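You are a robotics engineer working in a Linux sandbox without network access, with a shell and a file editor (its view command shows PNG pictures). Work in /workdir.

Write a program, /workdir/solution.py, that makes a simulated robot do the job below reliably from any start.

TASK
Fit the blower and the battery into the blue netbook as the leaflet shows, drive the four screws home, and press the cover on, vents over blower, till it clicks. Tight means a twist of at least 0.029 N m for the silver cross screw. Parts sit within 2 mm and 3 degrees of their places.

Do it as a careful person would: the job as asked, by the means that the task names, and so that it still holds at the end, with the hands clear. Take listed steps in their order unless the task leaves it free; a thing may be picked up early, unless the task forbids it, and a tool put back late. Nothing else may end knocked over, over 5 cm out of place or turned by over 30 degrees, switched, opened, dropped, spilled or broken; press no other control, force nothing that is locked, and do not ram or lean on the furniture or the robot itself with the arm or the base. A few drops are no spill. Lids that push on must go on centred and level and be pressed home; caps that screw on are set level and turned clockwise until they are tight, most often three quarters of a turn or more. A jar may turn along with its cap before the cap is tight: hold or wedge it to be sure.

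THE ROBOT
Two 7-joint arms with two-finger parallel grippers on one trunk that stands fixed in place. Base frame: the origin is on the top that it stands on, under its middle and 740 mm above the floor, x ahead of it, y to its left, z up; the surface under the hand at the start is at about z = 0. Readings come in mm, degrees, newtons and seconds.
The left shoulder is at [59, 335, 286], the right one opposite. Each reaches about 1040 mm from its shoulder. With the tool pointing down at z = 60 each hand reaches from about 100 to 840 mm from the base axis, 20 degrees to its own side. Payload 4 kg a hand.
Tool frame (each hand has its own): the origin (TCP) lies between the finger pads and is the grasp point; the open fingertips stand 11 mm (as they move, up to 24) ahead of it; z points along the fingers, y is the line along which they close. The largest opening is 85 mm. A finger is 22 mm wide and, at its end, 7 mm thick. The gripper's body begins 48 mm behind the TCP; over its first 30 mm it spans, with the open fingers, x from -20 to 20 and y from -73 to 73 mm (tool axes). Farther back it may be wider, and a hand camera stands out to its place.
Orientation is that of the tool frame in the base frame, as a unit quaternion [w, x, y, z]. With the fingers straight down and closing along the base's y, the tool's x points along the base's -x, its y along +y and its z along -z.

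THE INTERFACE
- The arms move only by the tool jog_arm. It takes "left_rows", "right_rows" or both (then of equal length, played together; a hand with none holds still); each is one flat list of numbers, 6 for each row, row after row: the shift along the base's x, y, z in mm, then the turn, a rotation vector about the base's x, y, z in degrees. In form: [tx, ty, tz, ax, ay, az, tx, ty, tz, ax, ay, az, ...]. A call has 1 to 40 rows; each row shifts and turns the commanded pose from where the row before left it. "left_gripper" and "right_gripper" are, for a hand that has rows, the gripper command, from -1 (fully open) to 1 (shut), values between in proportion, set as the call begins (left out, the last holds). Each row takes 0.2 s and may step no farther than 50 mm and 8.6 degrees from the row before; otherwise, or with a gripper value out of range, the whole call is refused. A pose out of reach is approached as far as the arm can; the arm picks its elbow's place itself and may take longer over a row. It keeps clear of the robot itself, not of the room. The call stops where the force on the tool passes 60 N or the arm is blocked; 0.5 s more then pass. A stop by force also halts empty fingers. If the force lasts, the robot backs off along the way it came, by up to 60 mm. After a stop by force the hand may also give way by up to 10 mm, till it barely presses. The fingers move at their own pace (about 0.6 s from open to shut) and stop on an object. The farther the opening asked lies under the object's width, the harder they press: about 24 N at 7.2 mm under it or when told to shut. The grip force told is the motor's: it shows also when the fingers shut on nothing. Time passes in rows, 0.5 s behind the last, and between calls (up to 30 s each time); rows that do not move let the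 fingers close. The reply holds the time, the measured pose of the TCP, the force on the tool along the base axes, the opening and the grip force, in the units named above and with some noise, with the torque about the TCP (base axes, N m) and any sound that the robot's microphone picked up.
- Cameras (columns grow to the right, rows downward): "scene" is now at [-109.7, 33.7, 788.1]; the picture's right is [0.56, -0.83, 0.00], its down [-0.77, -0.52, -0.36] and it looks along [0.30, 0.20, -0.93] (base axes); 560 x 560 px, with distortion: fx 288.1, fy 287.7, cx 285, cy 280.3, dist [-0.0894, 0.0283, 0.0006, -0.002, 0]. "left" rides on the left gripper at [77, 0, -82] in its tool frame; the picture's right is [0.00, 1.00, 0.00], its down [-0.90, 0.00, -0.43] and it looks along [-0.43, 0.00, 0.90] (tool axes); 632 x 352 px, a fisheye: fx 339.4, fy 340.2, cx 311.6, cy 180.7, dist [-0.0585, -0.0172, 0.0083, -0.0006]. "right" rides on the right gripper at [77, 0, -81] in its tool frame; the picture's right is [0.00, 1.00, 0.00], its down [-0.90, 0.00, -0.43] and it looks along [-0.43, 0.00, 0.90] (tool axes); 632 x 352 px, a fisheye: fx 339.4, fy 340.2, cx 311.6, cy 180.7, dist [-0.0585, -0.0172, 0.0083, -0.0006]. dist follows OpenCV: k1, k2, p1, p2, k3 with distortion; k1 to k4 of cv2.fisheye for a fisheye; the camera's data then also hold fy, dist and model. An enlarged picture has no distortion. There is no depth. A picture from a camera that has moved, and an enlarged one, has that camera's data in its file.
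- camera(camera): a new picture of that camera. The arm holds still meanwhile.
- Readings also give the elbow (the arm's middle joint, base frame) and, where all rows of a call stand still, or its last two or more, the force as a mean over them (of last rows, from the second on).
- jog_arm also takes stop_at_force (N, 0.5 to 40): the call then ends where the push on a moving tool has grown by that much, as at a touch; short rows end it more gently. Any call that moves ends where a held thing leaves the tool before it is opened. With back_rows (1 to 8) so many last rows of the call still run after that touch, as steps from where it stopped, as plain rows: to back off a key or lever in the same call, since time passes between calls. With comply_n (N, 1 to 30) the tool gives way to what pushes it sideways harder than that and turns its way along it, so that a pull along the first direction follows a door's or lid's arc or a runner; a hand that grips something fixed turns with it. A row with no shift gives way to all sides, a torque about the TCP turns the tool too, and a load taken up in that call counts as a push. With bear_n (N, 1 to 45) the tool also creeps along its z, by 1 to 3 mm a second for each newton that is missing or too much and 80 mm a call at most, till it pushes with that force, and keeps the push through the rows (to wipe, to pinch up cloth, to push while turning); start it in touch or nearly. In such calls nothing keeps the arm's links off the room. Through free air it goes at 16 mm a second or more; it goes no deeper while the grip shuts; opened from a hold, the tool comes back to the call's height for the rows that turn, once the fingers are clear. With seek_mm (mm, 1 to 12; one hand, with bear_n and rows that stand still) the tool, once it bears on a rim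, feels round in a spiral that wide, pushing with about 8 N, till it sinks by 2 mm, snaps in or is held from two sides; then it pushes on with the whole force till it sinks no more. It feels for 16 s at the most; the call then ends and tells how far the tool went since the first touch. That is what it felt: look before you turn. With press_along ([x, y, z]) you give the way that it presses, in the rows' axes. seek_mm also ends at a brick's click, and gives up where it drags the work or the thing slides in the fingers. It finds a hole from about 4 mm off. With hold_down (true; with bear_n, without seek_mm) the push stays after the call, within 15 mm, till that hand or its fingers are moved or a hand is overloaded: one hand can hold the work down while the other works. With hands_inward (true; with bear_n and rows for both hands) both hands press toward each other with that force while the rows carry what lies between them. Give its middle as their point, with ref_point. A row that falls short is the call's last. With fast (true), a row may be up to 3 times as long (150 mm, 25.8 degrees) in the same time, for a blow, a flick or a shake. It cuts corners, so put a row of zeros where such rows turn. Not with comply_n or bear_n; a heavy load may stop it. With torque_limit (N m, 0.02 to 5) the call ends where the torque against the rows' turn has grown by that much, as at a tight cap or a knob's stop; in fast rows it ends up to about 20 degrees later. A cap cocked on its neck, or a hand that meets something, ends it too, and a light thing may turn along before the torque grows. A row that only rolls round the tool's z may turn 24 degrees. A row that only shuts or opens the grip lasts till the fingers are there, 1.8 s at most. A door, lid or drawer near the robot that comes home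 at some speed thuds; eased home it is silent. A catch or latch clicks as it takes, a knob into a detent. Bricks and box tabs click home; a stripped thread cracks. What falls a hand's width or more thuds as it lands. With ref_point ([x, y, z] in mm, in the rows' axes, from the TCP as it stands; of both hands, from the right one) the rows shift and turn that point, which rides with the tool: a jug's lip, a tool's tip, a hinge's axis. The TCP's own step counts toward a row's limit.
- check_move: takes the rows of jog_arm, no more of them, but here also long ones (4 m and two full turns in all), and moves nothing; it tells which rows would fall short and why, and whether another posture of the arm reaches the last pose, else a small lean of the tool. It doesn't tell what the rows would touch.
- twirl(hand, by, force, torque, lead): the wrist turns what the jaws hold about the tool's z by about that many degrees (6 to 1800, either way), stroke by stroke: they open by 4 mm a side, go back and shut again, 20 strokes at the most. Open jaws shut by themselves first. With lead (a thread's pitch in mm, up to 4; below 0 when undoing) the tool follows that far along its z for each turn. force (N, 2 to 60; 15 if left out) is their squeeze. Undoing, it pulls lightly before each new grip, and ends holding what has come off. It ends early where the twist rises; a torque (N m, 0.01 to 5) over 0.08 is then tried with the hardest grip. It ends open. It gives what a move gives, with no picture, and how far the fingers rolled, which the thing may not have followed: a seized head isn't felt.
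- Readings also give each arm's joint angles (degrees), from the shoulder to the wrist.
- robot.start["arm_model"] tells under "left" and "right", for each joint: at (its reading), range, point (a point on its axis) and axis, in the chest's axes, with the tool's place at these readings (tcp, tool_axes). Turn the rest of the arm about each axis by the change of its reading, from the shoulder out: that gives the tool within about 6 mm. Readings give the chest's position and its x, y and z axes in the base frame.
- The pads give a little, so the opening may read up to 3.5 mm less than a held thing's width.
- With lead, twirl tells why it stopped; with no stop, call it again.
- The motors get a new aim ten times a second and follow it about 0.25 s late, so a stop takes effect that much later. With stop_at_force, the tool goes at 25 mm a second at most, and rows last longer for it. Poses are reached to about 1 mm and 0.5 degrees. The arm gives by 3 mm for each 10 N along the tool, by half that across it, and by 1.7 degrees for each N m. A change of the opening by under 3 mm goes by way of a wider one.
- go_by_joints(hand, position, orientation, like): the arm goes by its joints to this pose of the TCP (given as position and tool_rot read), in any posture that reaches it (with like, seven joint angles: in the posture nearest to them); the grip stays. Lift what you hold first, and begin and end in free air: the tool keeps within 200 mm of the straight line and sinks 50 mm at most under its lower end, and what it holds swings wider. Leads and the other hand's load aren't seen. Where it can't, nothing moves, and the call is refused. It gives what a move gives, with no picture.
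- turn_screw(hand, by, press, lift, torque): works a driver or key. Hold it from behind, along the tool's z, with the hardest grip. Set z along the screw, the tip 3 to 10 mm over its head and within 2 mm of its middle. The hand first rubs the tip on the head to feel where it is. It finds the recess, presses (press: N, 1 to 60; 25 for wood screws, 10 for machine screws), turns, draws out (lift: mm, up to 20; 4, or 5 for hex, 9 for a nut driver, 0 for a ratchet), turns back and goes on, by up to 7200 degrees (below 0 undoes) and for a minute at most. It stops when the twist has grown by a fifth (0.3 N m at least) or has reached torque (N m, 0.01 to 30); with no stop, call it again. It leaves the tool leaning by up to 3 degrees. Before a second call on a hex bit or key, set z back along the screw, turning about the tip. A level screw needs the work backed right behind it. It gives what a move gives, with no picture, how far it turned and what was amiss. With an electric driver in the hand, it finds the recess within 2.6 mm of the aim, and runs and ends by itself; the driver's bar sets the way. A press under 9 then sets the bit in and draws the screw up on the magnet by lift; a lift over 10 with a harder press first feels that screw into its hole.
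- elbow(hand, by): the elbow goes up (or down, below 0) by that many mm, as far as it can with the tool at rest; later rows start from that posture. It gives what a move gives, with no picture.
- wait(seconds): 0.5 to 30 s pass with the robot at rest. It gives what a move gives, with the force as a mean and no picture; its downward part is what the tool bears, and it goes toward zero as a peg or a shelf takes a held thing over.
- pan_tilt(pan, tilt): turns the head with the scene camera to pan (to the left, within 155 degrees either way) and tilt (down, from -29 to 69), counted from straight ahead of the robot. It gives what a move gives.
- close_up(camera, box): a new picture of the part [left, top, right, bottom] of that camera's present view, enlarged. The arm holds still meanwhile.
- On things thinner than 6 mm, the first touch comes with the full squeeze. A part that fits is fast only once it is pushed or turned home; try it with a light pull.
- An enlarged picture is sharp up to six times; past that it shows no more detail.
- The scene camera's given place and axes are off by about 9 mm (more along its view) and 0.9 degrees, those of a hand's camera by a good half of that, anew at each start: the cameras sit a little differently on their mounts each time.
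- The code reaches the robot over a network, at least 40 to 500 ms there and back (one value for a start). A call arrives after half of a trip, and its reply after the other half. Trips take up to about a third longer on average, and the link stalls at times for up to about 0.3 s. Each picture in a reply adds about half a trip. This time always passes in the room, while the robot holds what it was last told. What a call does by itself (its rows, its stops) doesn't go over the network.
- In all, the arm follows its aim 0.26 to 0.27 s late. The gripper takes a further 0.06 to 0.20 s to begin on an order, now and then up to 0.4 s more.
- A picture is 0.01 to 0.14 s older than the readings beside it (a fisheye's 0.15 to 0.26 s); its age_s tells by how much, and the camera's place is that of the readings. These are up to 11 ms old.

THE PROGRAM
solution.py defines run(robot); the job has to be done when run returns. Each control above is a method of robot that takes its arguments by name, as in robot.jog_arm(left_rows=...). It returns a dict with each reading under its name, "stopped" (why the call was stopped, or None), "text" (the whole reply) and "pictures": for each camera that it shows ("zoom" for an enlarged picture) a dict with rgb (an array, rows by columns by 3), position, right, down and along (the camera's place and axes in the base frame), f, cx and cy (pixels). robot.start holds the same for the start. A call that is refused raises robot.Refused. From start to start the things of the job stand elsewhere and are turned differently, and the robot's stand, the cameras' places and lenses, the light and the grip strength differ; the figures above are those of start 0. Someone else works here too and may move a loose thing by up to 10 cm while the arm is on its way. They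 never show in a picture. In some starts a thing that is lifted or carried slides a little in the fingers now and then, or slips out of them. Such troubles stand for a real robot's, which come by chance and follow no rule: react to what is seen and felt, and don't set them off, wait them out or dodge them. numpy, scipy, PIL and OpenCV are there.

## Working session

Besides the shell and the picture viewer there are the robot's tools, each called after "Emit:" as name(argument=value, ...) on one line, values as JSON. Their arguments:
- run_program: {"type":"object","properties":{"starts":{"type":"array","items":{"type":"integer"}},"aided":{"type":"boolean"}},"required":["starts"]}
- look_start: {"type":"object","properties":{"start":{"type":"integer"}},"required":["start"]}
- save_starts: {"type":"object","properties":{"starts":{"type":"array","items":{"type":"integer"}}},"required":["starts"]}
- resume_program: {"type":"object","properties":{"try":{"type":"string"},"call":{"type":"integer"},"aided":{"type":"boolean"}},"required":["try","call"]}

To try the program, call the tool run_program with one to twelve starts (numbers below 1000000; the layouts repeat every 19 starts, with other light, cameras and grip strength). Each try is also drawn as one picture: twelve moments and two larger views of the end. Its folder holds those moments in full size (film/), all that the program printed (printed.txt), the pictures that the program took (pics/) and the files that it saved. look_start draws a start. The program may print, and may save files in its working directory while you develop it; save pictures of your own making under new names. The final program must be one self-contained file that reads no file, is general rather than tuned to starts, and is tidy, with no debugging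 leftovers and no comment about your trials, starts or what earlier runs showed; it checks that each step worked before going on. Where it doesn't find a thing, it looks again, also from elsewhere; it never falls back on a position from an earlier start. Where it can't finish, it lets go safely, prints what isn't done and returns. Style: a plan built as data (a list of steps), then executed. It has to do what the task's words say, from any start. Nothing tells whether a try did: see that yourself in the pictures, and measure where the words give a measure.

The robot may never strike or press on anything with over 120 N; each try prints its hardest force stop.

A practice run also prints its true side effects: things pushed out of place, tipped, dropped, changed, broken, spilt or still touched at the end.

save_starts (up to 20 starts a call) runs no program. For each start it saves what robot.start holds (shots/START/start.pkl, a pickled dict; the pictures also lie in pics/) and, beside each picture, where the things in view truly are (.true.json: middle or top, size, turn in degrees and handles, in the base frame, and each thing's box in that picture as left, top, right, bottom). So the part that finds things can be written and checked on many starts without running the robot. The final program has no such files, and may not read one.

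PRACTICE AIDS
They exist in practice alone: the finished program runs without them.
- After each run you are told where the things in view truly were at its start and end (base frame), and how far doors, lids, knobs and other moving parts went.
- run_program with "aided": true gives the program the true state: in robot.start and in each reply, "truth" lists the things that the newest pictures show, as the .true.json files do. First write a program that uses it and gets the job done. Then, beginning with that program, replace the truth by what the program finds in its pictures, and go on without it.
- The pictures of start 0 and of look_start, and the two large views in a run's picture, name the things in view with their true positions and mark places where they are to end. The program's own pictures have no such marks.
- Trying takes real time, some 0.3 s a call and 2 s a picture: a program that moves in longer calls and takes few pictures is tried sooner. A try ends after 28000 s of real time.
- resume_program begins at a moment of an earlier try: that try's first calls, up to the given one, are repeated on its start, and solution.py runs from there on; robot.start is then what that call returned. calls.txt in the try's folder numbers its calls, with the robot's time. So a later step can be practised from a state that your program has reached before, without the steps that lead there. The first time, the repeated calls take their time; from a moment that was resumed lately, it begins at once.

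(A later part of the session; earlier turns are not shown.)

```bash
                if abs(pose[2, 3] - base) < 4 and self.may_be_screw(pose):
                    self.note_screw(SCREW_STANDS, pose)
        screw = min(self.screws, key=lambda screw: part.body.distance(screw.pose[:3, 3]), default=None)
        gap = part.body.distance(screw.pose[:3, 3]) if screw else np.inf
        return screw if gap < 2 or gap < 40 and not self.best_grasp(part, goal) else None

    def sight(self, thing):
        if thing in self.screws:
            return self.locate_screw(thing)
        return self.check_foot() if thing.shape is DRIVER_STANDS else self.locate(thing)

    def pick(self, thing, goal, shifting=False, hands=None):
        """Take the thing with a hand that can bring it to the goal. If none can, it is first put somewhere else."""
        for _ in range(5):
            shape, grasp = thing.shape, self.best_grasp(thing, goal, shifting, hands)
            self.use(grasp.hand if grasp else self.hand)
            view = self.sight(thing)
            if thing.shape is not shape:
                raise Trouble(f"the {thing.name} doesn't rest as it seemed to")
            screw, grasp = self.screw_in_the_way(thing, view, goal), self.best_grasp(thing, goal, shifting, hands)
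            if screw:
                self.move_aside(screw, self.hole(1, SCREW_SET))
            elif grasp is None and (shifting or shape is DRIVER_STANDS):
                raise OutOfReach(f"the {thing.name} is out of reach")
            elif grasp is None:
                self.move_aside(thing, goal)
            elif grasp.hand is self.hand and self.take(thing, grasp, view):
                return
        raise Trouble(f"the {thing.name} could not be gripped")

    # -- holding

    def hold(self, thing, grip):
        self.held, self.hand.load = Held(thing, grip), thing.shape.balls(grip)

    @property
    def held_pose(self):
        return self.hand.pose @ self.held.grip

    def holds(self, thing):
        return self.held is not None and self.held.thing is thing

    def shift_held(self, shift):
        """The held thing has turned out to be this far from where it was thought to be."""
        self.hold(self.held.thing, inverse(self.hand.pose) @ flat(*shift) @ self.held_pose)

    def stance_for(self, goal):
        thing, grip = self.held
        return self.placing(self.hand, thing, thing.shape, inverse(grip), self.hand.opening, goal)

    def carry(self, goal):
        """Bring the held thing over the goal."""
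        stance = self.stance_for(goal)
        if stance.posture is None:
            raise Trouble(f"the {self.held.thing.name} can't be brought to its place as it is held")
        self.hand.approach(stance, self.held.thing.shape.rise)

    def check_grip(self):
        """Measure how a flat part sits in the fingers. Gives the picture with the part marked as hidden."""
        hand, part = self.hand, self.held.thing
        view = hand.look(apply(hand.pose, (0, 0, 30)), 150, at_load=True)
        pivot = hand.pose @ flat(z=fingertips(hand.opening) - 4)
        play = (3, 0.3, 1.5, 3 if part is self.cover else 0.7, 3, 0.7)
        fit = max((measure(part.model, [view], self.held_pose, reach, play, pivot) for reach in (2.5, 7)),
                  key=lambda fit: fit.score)
        if fit.score > 0.5:
            self.hold(part, inverse(hand.pose) @ fit.pose)
        view.hide(part.shape.blocks(self.held_pose)[0].corners())
        return view

    def check_driver(self, reach=8):
        """Measure how the driver has swung in the fingers. Gives the picture, or None if the driver doesn't show."""
        hand, pivot = self.hand, self.hand.pose @ flat(z=8)
        if tilt_of(self.held.grip @ DOWN) < 25:
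            view = hand.look(apply(self.held_pose, (0, 0, 12)), 21 + reach, at_load=True)
            fit = measure(DRIVER, [view], self.held_pose, reach, (0, 0.3, 0, 0.3, 4, 0), pivot)
        else:
            view = hand.look(apply(self.held_pose, (0, 0, 30)), 50, at_load=True)
            starts = [pivot @ frame(turn=(0, swing, 0)) @ inverse(pivot) @ self.held_pose for swing in range(-16, 17, 4)]
            fit = max((measure(LYING_DRIVER, [view], start @ inverse(DRIVER_LAID), 4, (1, 0.5, 1, 0.5, 4, 0.5), pivot)
                       for start in starts), key=lambda fit: fit.score)
            fit = fit._replace(pose=fit.pose @ DRIVER_LAID)
        if fit.score < 0.5:
            return None
        self.hold(self.driver, inverse(hand.pose) @ fit.pose)
        return view

    # -- putting down

    def hold_at(self, pose, within=0.6):
        """Move the held thing to a pose close by. A round thing stays turned as it is."""
        if self.held.thing.model.round:
            pose = pose @ flat(yaw=yaw_of(inverse(pose) @ self.held_pose))
        self.hand.settle(pose @ inverse(self.held.grip), within)

    def feel(self, goal, above, force, below=3):
        """Lower the held thing from `above` over the goal till it meets something. Gives the height that is left."""
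        self.hold_at(flat(z=above) @ goal)
        self.hand.touch(above + below, force, step=0.6)
        return (self.held_pose - goal)[2, 3]

    def ease_in(self, goal, above, force, slack, step):
        """Lower the held thing into its seat, trying round about if it rides up. True once it is down."""
        for dx, dy in np.multiply(SPIRAL, step):
            left = self.feel(flat(dx, dy) @ goal, above, force)
            if left < slack:
                return True
            self.hand.lift(2)
            above = left + 2
        return False

    def release(self):
        thing, pose = self.held.thing, self.held_pose
        self.held = None
        self.note(thing, pose)
        self.hand.fingers(self.hand.opening + 9)
        self.hand.lift(thing.shape.rise)

    def set_down(self, place):
        thing = self.held.thing
        self.carry(place)
        if thing.name in SEATS:
            self.check_grip()
        self.feel(place, 8, 1.5, below=8)
        self.release()
        self.note(thing, flat(*thing.pose[:2, 3], place[2, 3], yaw_of(thing.pose)))

    def move_aside(self, thing, goal):
        """Put the thing on a free place from which it can be brought to `goal`."""
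        def suits(place):
            grasp = apart(place, thing.pose) > 25 and self.best_grasp(thing, place, shifting=True)
            return grasp and self.best_grasp(thing, goal, were=(grasp.after[0], place))

        if not self.best_grasp(thing, None, shifting=True):
            raise OutOfReach(f"the {thing.name} is out of reach")
        place = self.free_place(thing, suits)
        self.pick(thing, place, shifting=True)
        self.set_down(place)

    def stow_driver(self):
        """Stand the held driver in its foot."""
        self.locate(self.foot)
        goal = flat(*self.foot.pose[:2, 3], DRIVER_REST)
        self.carry(goal)
        self.check_driver()
        if self.feel(goal, 42, 3) > 8:
            self.hand.jog([[0] * 6] * 5, bear_n=5, seek_mm=4, press_along=[0, 0, -1])
            self.shift_held((*(goal - self.held_pose)[:2, 3], 0))
            self.hand.lift(3)
            if not self.ease_in(goal, self.held_pose[2, 3] - DRIVER_REST, 3, 8, 1.2):
                raise Trouble("the screwdriver doesn't go into its foot")
        self.driver_yaw, self.driver_stowed = yaw_of(self.held_pose), True
        self.release()
        self.check_foot()

    def put_away(self):
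        """Put down what is held: the driver into its foot, if it can, and anything else on a free place."""
        if self.held.thing.shape is DRIVER_STANDS:
            self.stow_driver()
        else:
            self.set_down(self.free_place(self.held.thing, lambda place: self.stance_for(place).score > 0))

    def note_slip(self):
        """The held thing has left the fingers, about where they are now."""
        thing, pose = self.held.thing, self.held_pose
        self.held = None
        if thing in self.screws:
            self.forget(thing)
            self.suspect(pose)
        elif thing.shape is DRIVER_STANDS and apart(pose, self.foot.pose) < 6 and pose[2, 3] < 36:
            self.driver_stowed = True
            self.note(self.foot, self.foot.pose)
        elif thing is self.driver:
            self.lose_driver(pose)
        else:
            self.note(thing, flat(*pose[:2, 3], self.relief(pose[:3, 3]), yaw_of(pose)))
E
cat > src/j_fitting.py <<'E'


# ---------------------------------------------------------------- the steps of the job

PRESS, TWIST = 6, 0.07
Driving = namedtuple("Driving", "stance stroke score")


class Fitter(Handler):
    """Does the steps. `tight` are the holes whose screws are home; `trouble` is what has last gone wrong."""

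    def __init__(self, robot):
        super().__init__(robot)
        self.tight, self.trouble, self.drawn = set(), None, False

    # -- making room

    def can_fit_battery(self, shift=0.0):
        """Could a hand hold the battery in its bay, were the netbook so much farther away?"""
        battery, goal = self.battery, self.netbook.pose @ flat(0, shift) @ SEATS["battery"]
        return any(self.placing(hand, battery, battery.shape, holds.poses[0], holds.width, goal).score > 12
                   for hand in self.hands.values() for holds in battery.shape.holds if not holds.spare)

    def netbook_in_reach(self):
        return self.looked and (self.drawn or self.battery.seat is not None or self.can_fit_battery())

    def draw_netbook(self):
        """Draw a netbook that lies too close to a shoulder a little way off, with the fingertips inside its far wall."""
        self.locate(self.netbook)
        shift = next(filter(self.can_fit_battery, (15, 20, 25, 30)), 35)
        hooks = [self.netbook.pose @ hold((8, 80, 17.5), yaw, 0, 0) for yaw in (0, 180)]
        self.poke(hooks, self.netbook, 25)
        if self.hand.touch(25, 4, step=3):
            raise Trouble("the fingers don't get into the netbook")
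        away = np.r_[self.netbook.pose[:3, 1], 0, 0, 0]
        self.drawn = True
        self.hand.jog([away * (shift + 5) / 20] * 20, stop_at_force=30)
        self.hand.jog([-2 * away] * 2)
        self.hand.lift(30)
        self.note(self.netbook, self.netbook.pose @ flat(0, shift))
        self.locate(self.netbook)

    def poke(self, tools, thing, rise):
        """Bring a hand's shut fingers `rise` over the best of these tool poses on the thing."""
        stances = {hand: hand.stance(tools, 0, 6 * (hand is not self.hand), touching=self.near(thing, thing.pose), rise=rise)
                   for hand in self.hands.values()}
        hand = max(stances, key=lambda hand: stances[hand].score)
        if stances[hand].posture is None:
            raise OutOfReach(f"the {thing.name} is out of reach")
        self.use(hand)
        hand.fingers(0)
        hand.approach(stances[hand], rise)
        hand.settle(flat(z=rise) @ stances[hand].pose, 1)

    def strays(self):
        """The loose screws that have fallen over or are not on the table; the highest first."""
        return sorted((screw for screw in self.screws if screw.shape.fallen or screw.pose[2, 3] > 3),
                      key=lambda screw: -screw.pose[2, 3])

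    def stand_stray(self):
        """Stand a stray screw on the table."""
        screw, hole = self.strays()[0], self.hole(1, SCREW_SET)
        self.locate_screw(screw)
        if screw not in self.strays():
            return
        if not self.best_grasp(screw, None, shifting=True) and not self.best_grasp(screw, None):
            return self.make_way(screw)
        places = list(itertools.islice(filter(lambda place: self.best_grasp(screw, hole, were=(SCREW_STANDS, place)),
                                              self.free_places(screw, turns=(0,))), 4))
        if not places:
            raise OutOfReach("there is no free place for a screw")
        place = next((place for place in places if self.best_grasp(screw, place)), places[0])
        self.pick(screw, place)
        self.set_down(place)

    def make_way(self, screw):
        """Take away what keeps the fingers from a screw: first the screws that stand in the battery, then the part."""
        part = min((self.blower, self.battery, self.cover), key=lambda part: part.body.distance(screw.pose[:3, 3]))
        if part.body.distance(screw.pose[:3, 3]) > 25 or part is self.battery and min(self.heights.values(), default=99) < HEAD_SET:
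            self.dismiss(screw)
        elif part is self.battery and self.heights:
            index, _ = self.heights.popitem()
            self.move_aside(self.note_screw(SCREW_STANDS, self.hole(index, SCREW_SET)), self.hole(index, SCREW_SET))
        else:
            self.move_aside(part, self.netbook.pose @ SEATS[part.name])

    # -- the parts

    def bring(self, part):
        """Hold the part over its place, with both it and the netbook measured. Gives the place."""
        seat = SEATS[part.name]
        self.pick(part, self.netbook.pose @ seat)
        for _ in range(3):
            self.carry(self.netbook.pose @ seat)
            view = self.check_grip()
            if part is self.cover or self.track_netbook(view):
                return self.netbook.pose @ seat
            self.locate(self.netbook)
        raise Trouble(f"the netbook doesn't show under the {part.name}")

    def press(self, force):
        self.hand.jog([[0] * 6] * 5, bear_n=force, press_along=[0, 0, -1])
        self.hand.nudge(self.hand.pose)

    def sits(self, part):
        """Measure whether the part is in its place, and note it."""
        part.seat = None
        view = self.locate(part)
        if part is not self.cover and not self.track_netbook(view):
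            self.locate(self.netbook)
        seat = inverse(self.netbook.pose) @ part.pose
        error = inverse(SEATS[part.name]) @ seat
        slack = 4 if part is self.cover and self.clicked() else 1
        if length(error[:2, 3]) < 1.5 * slack and error[2, 3] < 1.3 * slack and length(turn_of(error)) < 2 * slack:
            self.note(part, part.pose, seat)
        return part.seat is not None

    def check_seated(self, part):
        if not self.sits(part):
            raise Trouble(f"the {part.name} doesn't sit in its place")

    def fit_part(self, part):
        """Put the blower or the battery into its bay."""
        if not self.ease_in(self.bring(part), 10, 3, 1.5, 0.7):
            raise Trouble(f"the {part.name} doesn't go into its bay")
        self.press(8)
        self.release()
        self.check_seated(part)

    # -- setting screws

    def set_screw(self, index):
        """Stand the nearest loose screw in a hole."""
        screw = min(self.screws, key=lambda screw: apart(screw.pose, self.hole(index, 0)))
        self.pick(screw, self.hole(index, SCREW_SET))
        hand = self.hand
        self.carry(self.hole(index, SCREW_SET))
        if not self.track_netbook(hand.look(apply(hand.pose, (0, 0, 40)), 110)):
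            self.locate(self.netbook)
            self.carry(self.hole(index, SCREW_SET))
        beside = flat(*3.7 * hand.pose[:2, 1]) @ self.hole(index, TAB_TOP)
        self.shift_held((0, 0, -self.feel(beside, 6, 2, below=5)))
        hand.lift(2)
        head = apply(self.held_pose, (0, 0, SCREW.level))
        seen = screw_heads([hand.look(head, 14, at_load=True)], head, 4, self.held_pose[2, 3])
        if seen and seen[0].ring > 0.6:
            self.shift_held((seen[0].pose - self.held_pose)[:3, 3])
        if not self.ease_in(self.hole(index, SCREW_SET), 5.2, 2, 1.5, 0.8):
            raise Trouble("the screw doesn't find its hole")
        self.release()
        self.forget(screw)
        self.heights[index] = HEAD_SET
        self.check_hole(index)

    def check_hole(self, index):
        """See that a screw stands in this hole."""
        for last_try in (False, True):
            head = self.hole(index, self.heights[index])
            self.face(head[:3, 3], 170, 12 * last_try)
            seen = screw_heads([self.hand.look(head[:3, 3], 17)], head[:3, 3], 5, head[2, 3] - SCREW.level)
            if seen and seen[0].ring > 0.55 and seen[0].cross > 0.15 and apart(seen[0].pose, head) < 1.5 + last_try:
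                return
            if not last_try:
                self.locate(self.netbook)
        del self.heights[index]
        self.suspect(head)
        raise Trouble("the screw doesn't stand in its hole")

    # -- driving screws

    def retrieve_driver(self):
        self.pick(self.driver, flat(*self.foot.pose[:2, 3], DRIVER_REST))
        self.stow_driver()

    def driving(self, hand, index, grip):
        """The stance at the start of each stroke, and its length. The driver leans a little where the arm needs that."""
        tip, best = self.hole(index, HEAD_HOME), Driving(None, 0, UNFIT / 2)
        for cost, lean, stroke in sorted((4 * lean + 12 * (stroke < 180), lean, stroke)
                                         for lean in range(0, 9, 2) for stroke in (180, 90)):
            if best.score > 28 - cost:
                break
            options = itertools.product(range(0, 360, 30 if lean else 360), range(0, 360, 15))
            stance = hand.stance([tip @ flat(yaw=way) @ frame(turn=(lean, 0, 0)) @ flat(yaw=yaw) @ inverse(grip)
                                  for way, yaw in options], FLATS, cost, rise=20, stroke=stroke, spindle=grip)
            best = max(best, Driving(stance, stroke, stance.score), key=lambda driving: driving.score)
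        return best

    def driver_askew(self):
        """Has the driver slid or swung so far in the fingers that it needs a new grip?"""
        grip = DRIVER_HOLD @ self.held.grip
        return tilt_of(grip) > 6 or abs(grip[2, 3]) > 9

    def take_driver(self, index):
        """Have the driver, well gripped, in a hand that can drive this screw."""
        home = flat(*self.foot.pose[:2, 3], DRIVER_REST)
        scores = {hand: self.driving(hand, index, inverse(DRIVER_HOLD)).score + 12 * bool(len(hand.load))
                  for hand in self.hands.values() if self.best_grasp(self.driver, home, hands=[hand], were=(DRIVER_STANDS, home))}
        hand = max(scores, key=scores.get, default=None)
        if hand is None or scores[hand] < UNFIT / 4:
            raise OutOfReach("no hand can reach both the screwdriver and the screw")
        if self.held and (hand is not self.hand or self.driver_askew()
                          or self.driving(hand, index, self.held.grip).stance is None):
            self.stow_driver()
        if not self.held:
            self.pick(self.driver, home, hands=[hand])

    def gauge_driver(self, index, axis):
        """Find the driver's tip: by a touch on the netbook's floor, and by a picture."""
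        hand = self.hand
        floor = flat(*apply(self.netbook.pose, (0.78 * HOLES[index][0], -5, FLOOR))) @ axis
        hand.lift(max(12, 44 - self.held_pose[2, 3]))
        self.hold_at(flat(z=34) @ floor, 2)
        self.check_driver()
        hand.touch(24, 2, step=2)
        hand.lift(3)
        self.shift_held((0, 0, -self.feel(floor, self.held_pose[2, 3] - FLOOR, 2, below=8)))
        hand.lift(32)
        if not self.check_driver():
            raise Trouble("the screwdriver doesn't show in the fingers")

    def aim_at_screw(self, head):
        """From one picture: how the driver sits in the fingers, and where the screw's head is now.

        None if the driver has slid.
        """
        before, view = self.held_pose, self.check_driver(3)
        if view is None or apart(before, self.held_pose) > 2.5:
            return None
        seen = screw_heads([view], head, 4, head[2] - SCREW.level)
        if not seen or seen[0].ring < 0.55:
            raise Trouble("the screw is not under the screwdriver")
        return np.r_[seen[0].pose[:2, 3], head[2]]

    def drive_screw(self, index):
        """Turn the screw in, stroke by stroke, till it is down and has stopped two strokes by its twist.

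        When a stroke ends at a height that doesn't fit, the driver may have slid and is gauged anew.
        """
        if not self.held:
            self.check_hole(index)
        self.take_driver(index)
        hand = self.hand
        for _ in range(2):
            stance, stroke, _ = self.driving(hand, index, self.held.grip)
            if stance is None:
                raise Trouble("the screw can't be reached as the screwdriver is held")
            hand.approach(stance, 22)
            if self.track_netbook(hand.look(apply(hand.pose, (0, 0, 70)), 110)):
                break
            self.locate(self.netbook)
        axis = frame(turn=turn_of(stance.pose @ self.held.grip))
        head, stops, gauged = self.hole(index, self.heights[index])[:3, 3], 0, False
        for _ in range(4500 // stroke):
            fresh = not gauged
            if fresh:
                self.gauge_driver(index, axis)
            if self.driver_askew():
                raise Trouble("the screwdriver has slid in the fingers")
            hover = flat(*head) @ axis @ flat(z=13) @ inverse(self.held.grip)
            if abs(hand.posture[2]) > 30:
                hand.approach(Stance(hover, stance.posture, 0), 15)
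            hand.settle(hover, 3)
            aim = self.aim_at_screw(head)
            gauged = aim is not None
            if gauged:
                head = aim
                top, tight = self.stroke(flat(*head) @ axis, stroke)
                gauged = -1.2 < top - head[2] < 0.9
                if gauged or fresh:
                    self.heights[index] = head[2] = np.clip(top, HEAD_HOME, HEAD_SET)
                stops = stops + 1 if tight and gauged and top < HEAD_HOME + 1.2 else 0
            if stops == 2:
                self.tight.add(index)
                return hand.lift(12)
            hand.roll((yaw_of(inverse(self.held_pose) @ axis) + 90) % 360 - 90, self.held_pose)
        raise Trouble("the screw doesn't get tight")

    def stroke(self, head, angle):
        """Set the bit on the head, turn it and lift it. Gives the head's height, and whether the twist rose."""
        hand = self.hand
        hand.settle(head @ flat(z=2.5) @ inverse(self.held.grip), 1)
        reply = hand.roll(-angle, self.held_pose, [[0] * 6] * 3, bear_n=PRESS, torque_limit=TWIST, comply_n=2)
        top = self.held_pose[2, 3] + RECESS
        if top < HEAD_HOME + 1.2 or reply["stopped"]:
            self.draw_out()
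        hand.nudge(flat(*(max(top, head[2, 3]) + 13 - self.held_pose[2, 3]) * head[:3, 2]) @ hand.pose)
        return top, "torque" in (reply["stopped"] or "")

    def draw_out(self):
        """Take the twist off the bit and lift it out of the head, so that the netbook doesn't come along."""
        up = [*self.held_pose[:3, 2], 0, 0, 0]
        for back in (2, 2, -2, 4):
            self.hand.roll(back, self.held_pose, [up])
            if not self.hand.jog([up] * 7, stop_at_force=4)["stopped"]:
                return

    # -- the cover

    def clicked(self):
        """Has the cover been heard to snap on, and not to pop off since?"""
        return self.link.heard.rfind("snap") > self.link.heard.rfind("pop")

    def take_cover_off(self):
        self.move_aside(self.cover, self.netbook.pose @ SEATS["cover"])

    def lay_cover(self):
        """Lay the cover on the netbook and press it down while it is held."""
        if self.netbook.body.distance(self.cover.shape.balls(self.cover.pose)[:, :3]).min() < 8:
            if self.sits(self.cover):
                return
            self.take_cover_off()
        self.check_seated(self.blower)
        self.link.heard = ""
        if not self.ease_in(self.bring(self.cover), 12, 3, 3.5, 1) and not self.clicked():
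            raise Trouble("the cover doesn't go down")
        for force in (8, 14, 22):
            if not self.clicked():
                self.press(force)
        self.release()
        self.check_seated(self.cover)

    def press_cover(self):
        """Press the middle of a cover that hasn't clicked yet. If that doesn't help, take it off again."""
        self.poke([self.cover.pose @ hold((0, 0, 6), yaw, lean, 0) for yaw in range(0, 360, 30) for lean in (0, 10)], self.cover, 15)
        self.hand.touch(22, 4)
        for force in (20, 30, 40):
            if not self.clicked():
                self.press(force)
        self.hand.lift(30)
        if not self.clicked():
            self.take_cover_off()

    # -- when a step has gone wrong

    def recover(self):
        """Take stock of what the hand holds, raise it clear and empty it."""
        if self.held and not len(self.hand.load):
            self.note_slip()
        if self.holds(self.cover) and self.clicked():
            self.release()
        if self.hand and self.hand.pose[2, 3] < 160:
            with contextlib.suppress(Stuck):
                if not self.held:
                    self.hand.fingers(min(self.hand.opening + 9, 85))
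                self.hand.lift(35)
        if self.held:
            self.put_away()
        self.trouble = None

    def give_up(self):
        """Put down what is held, if need be just anywhere, and take the hands away."""
        with contextlib.suppress(Trouble):
            self.recover()
        with contextlib.suppress(Trouble):
            if self.held and len(self.hand.load):
                self.set_down(self.free_place(self.held.thing, lambda place: self.stance_for(place).score > -20))
        with contextlib.suppress(Trouble):
            self.park()
E
cat > src/k_plan.py <<'E'


# ---------------------------------------------------------------- the plan

# The first step that isn't done is always the next one, so a mishap leads back to the steps that mend it.
Step = namedtuple("Step", "words done action tries")


def make_plan(fitter):
    def fitted(part):
        return lambda: part.seat is not None

    holes = range(len(HOLES))
    return [
        Step("raise the hand clear and empty it", lambda: not fitter.trouble, fitter.recover, 60),
        Step("look at the table", lambda: fitter.looked, fitter.look_round, 3),
        Step("pick up the fallen screwdriver", lambda: not fitter.driver.shape.fallen, fitter.retrieve_driver, 10),
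        Step("look for a missing screw", fitter.leads_followed, fitter.follow_leads, 30),
        Step("stand stray screws on the table", lambda: not fitter.strays(), fitter.stand_stray, 30),
        Step("bring the netbook within reach", fitter.netbook_in_reach, fitter.draw_netbook, 3),
        Step("fit the blower", fitted(fitter.blower), partial(fitter.fit_part, fitter.blower), 10),
        Step("fit the battery", fitted(fitter.battery), partial(fitter.fit_part, fitter.battery), 10),
        Step("find the screws", lambda: fitter.screws or len(fitter.heights) == len(holes), fitter.plan_search, 3),
        *[Step(f"stand a screw in hole {index + 1}", partial(contains, fitter.heights, index),
               partial(fitter.set_screw, index), 12) for index in holes],
        *[Step(f"drive the screw in hole {index + 1} home", partial(contains, fitter.tight, index),
               partial(fitter.drive_screw, index), 8) for index in holes],
        Step("put the screwdriver back", lambda: fitter.driver_stowed, fitter.stow_driver, 5),
        Step("lay the cover on", fitted(fitter.cover), fitter.lay_cover, 8),
        Step("press the cover till it clicks", fitter.clicked, fitter.press_cover, 3),
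        Step("take the hands away", fitter.parked, fitter.park, 4)]


def execute(plan, fitter):
    """Work till every step is done or one has used up its tries. Gives what has last gone wrong in that case."""
    runs, last = Counter(), "a step had no effect"
    while step := next((step for step in plan if not step.done()), None):
        runs[step.words] += 1
        if runs[step.words] > step.tries:
            return last
        try:
            step.action()
        except Exception as trouble:
            fitter.trouble = last = f"{step.words}: {trouble}"
    return None


def run(robot):
    fitter = Fitter(robot)
    plan = make_plan(fitter)
    trouble = execute(plan, fitter)
    if trouble is None:
        print("All steps are done.")
        return
    fitter.give_up()
    print(f"Stopped ({trouble}). Not done: " + "; ".join(step.words for step in plan if not step.done()) + ".")
E
python3 - <<'E'
p='/workdir/src/a_geometry.py'; s=open(p).read()
s=s.replace('''import contextlib
import itertools
from collections import namedtuple
''','''"""Fits a blower and a battery into a netbook, drives the battery's four screws home and presses the cover on.

Things are found by matching painted models to enlarged pictures, and measured by fitting the models' edges.
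One arm works at a time, along routes that keep clear of everything seen. Each seat is felt for, and each
result is checked in a picture, by the twist or by the click. The plan is the list of steps at the end.

Lengths are in mm, angles in degrees and forces in N. A pose is a 4 x 4 matrix, in the base frame unless said
otherwise. A thing's own axes are called u and v where they are level; u runs along its length.
"""

import contextlib
import itertools
from collections import Counter, namedtuple
from functools import partial
from operator import contains
''')
open(p,'w').write(s)
p='/workdir/src/i_handling.py'; s=open(p).read()
s=s.replace('''    def free_places(self, thing):''','''    def free_places(self, thing, turns=(0, 45, -45, 90, -90, 135, -135, 180)):''')
s=s.replace('''for turn in (0,) if thing.shape is SCREW_STANDS else (0, 45, -45, 90, -90, 135, -135, 180):''','''for turn in (0,) if thing.shape is SCREW_STANDS else turns:''')
open(p,'w').write(s)
E
cd /workdir && ./build.sh && wc -l solution.py && python3 -c "import solution" && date
```

```text
2473 solution.py
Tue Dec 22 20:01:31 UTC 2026
```

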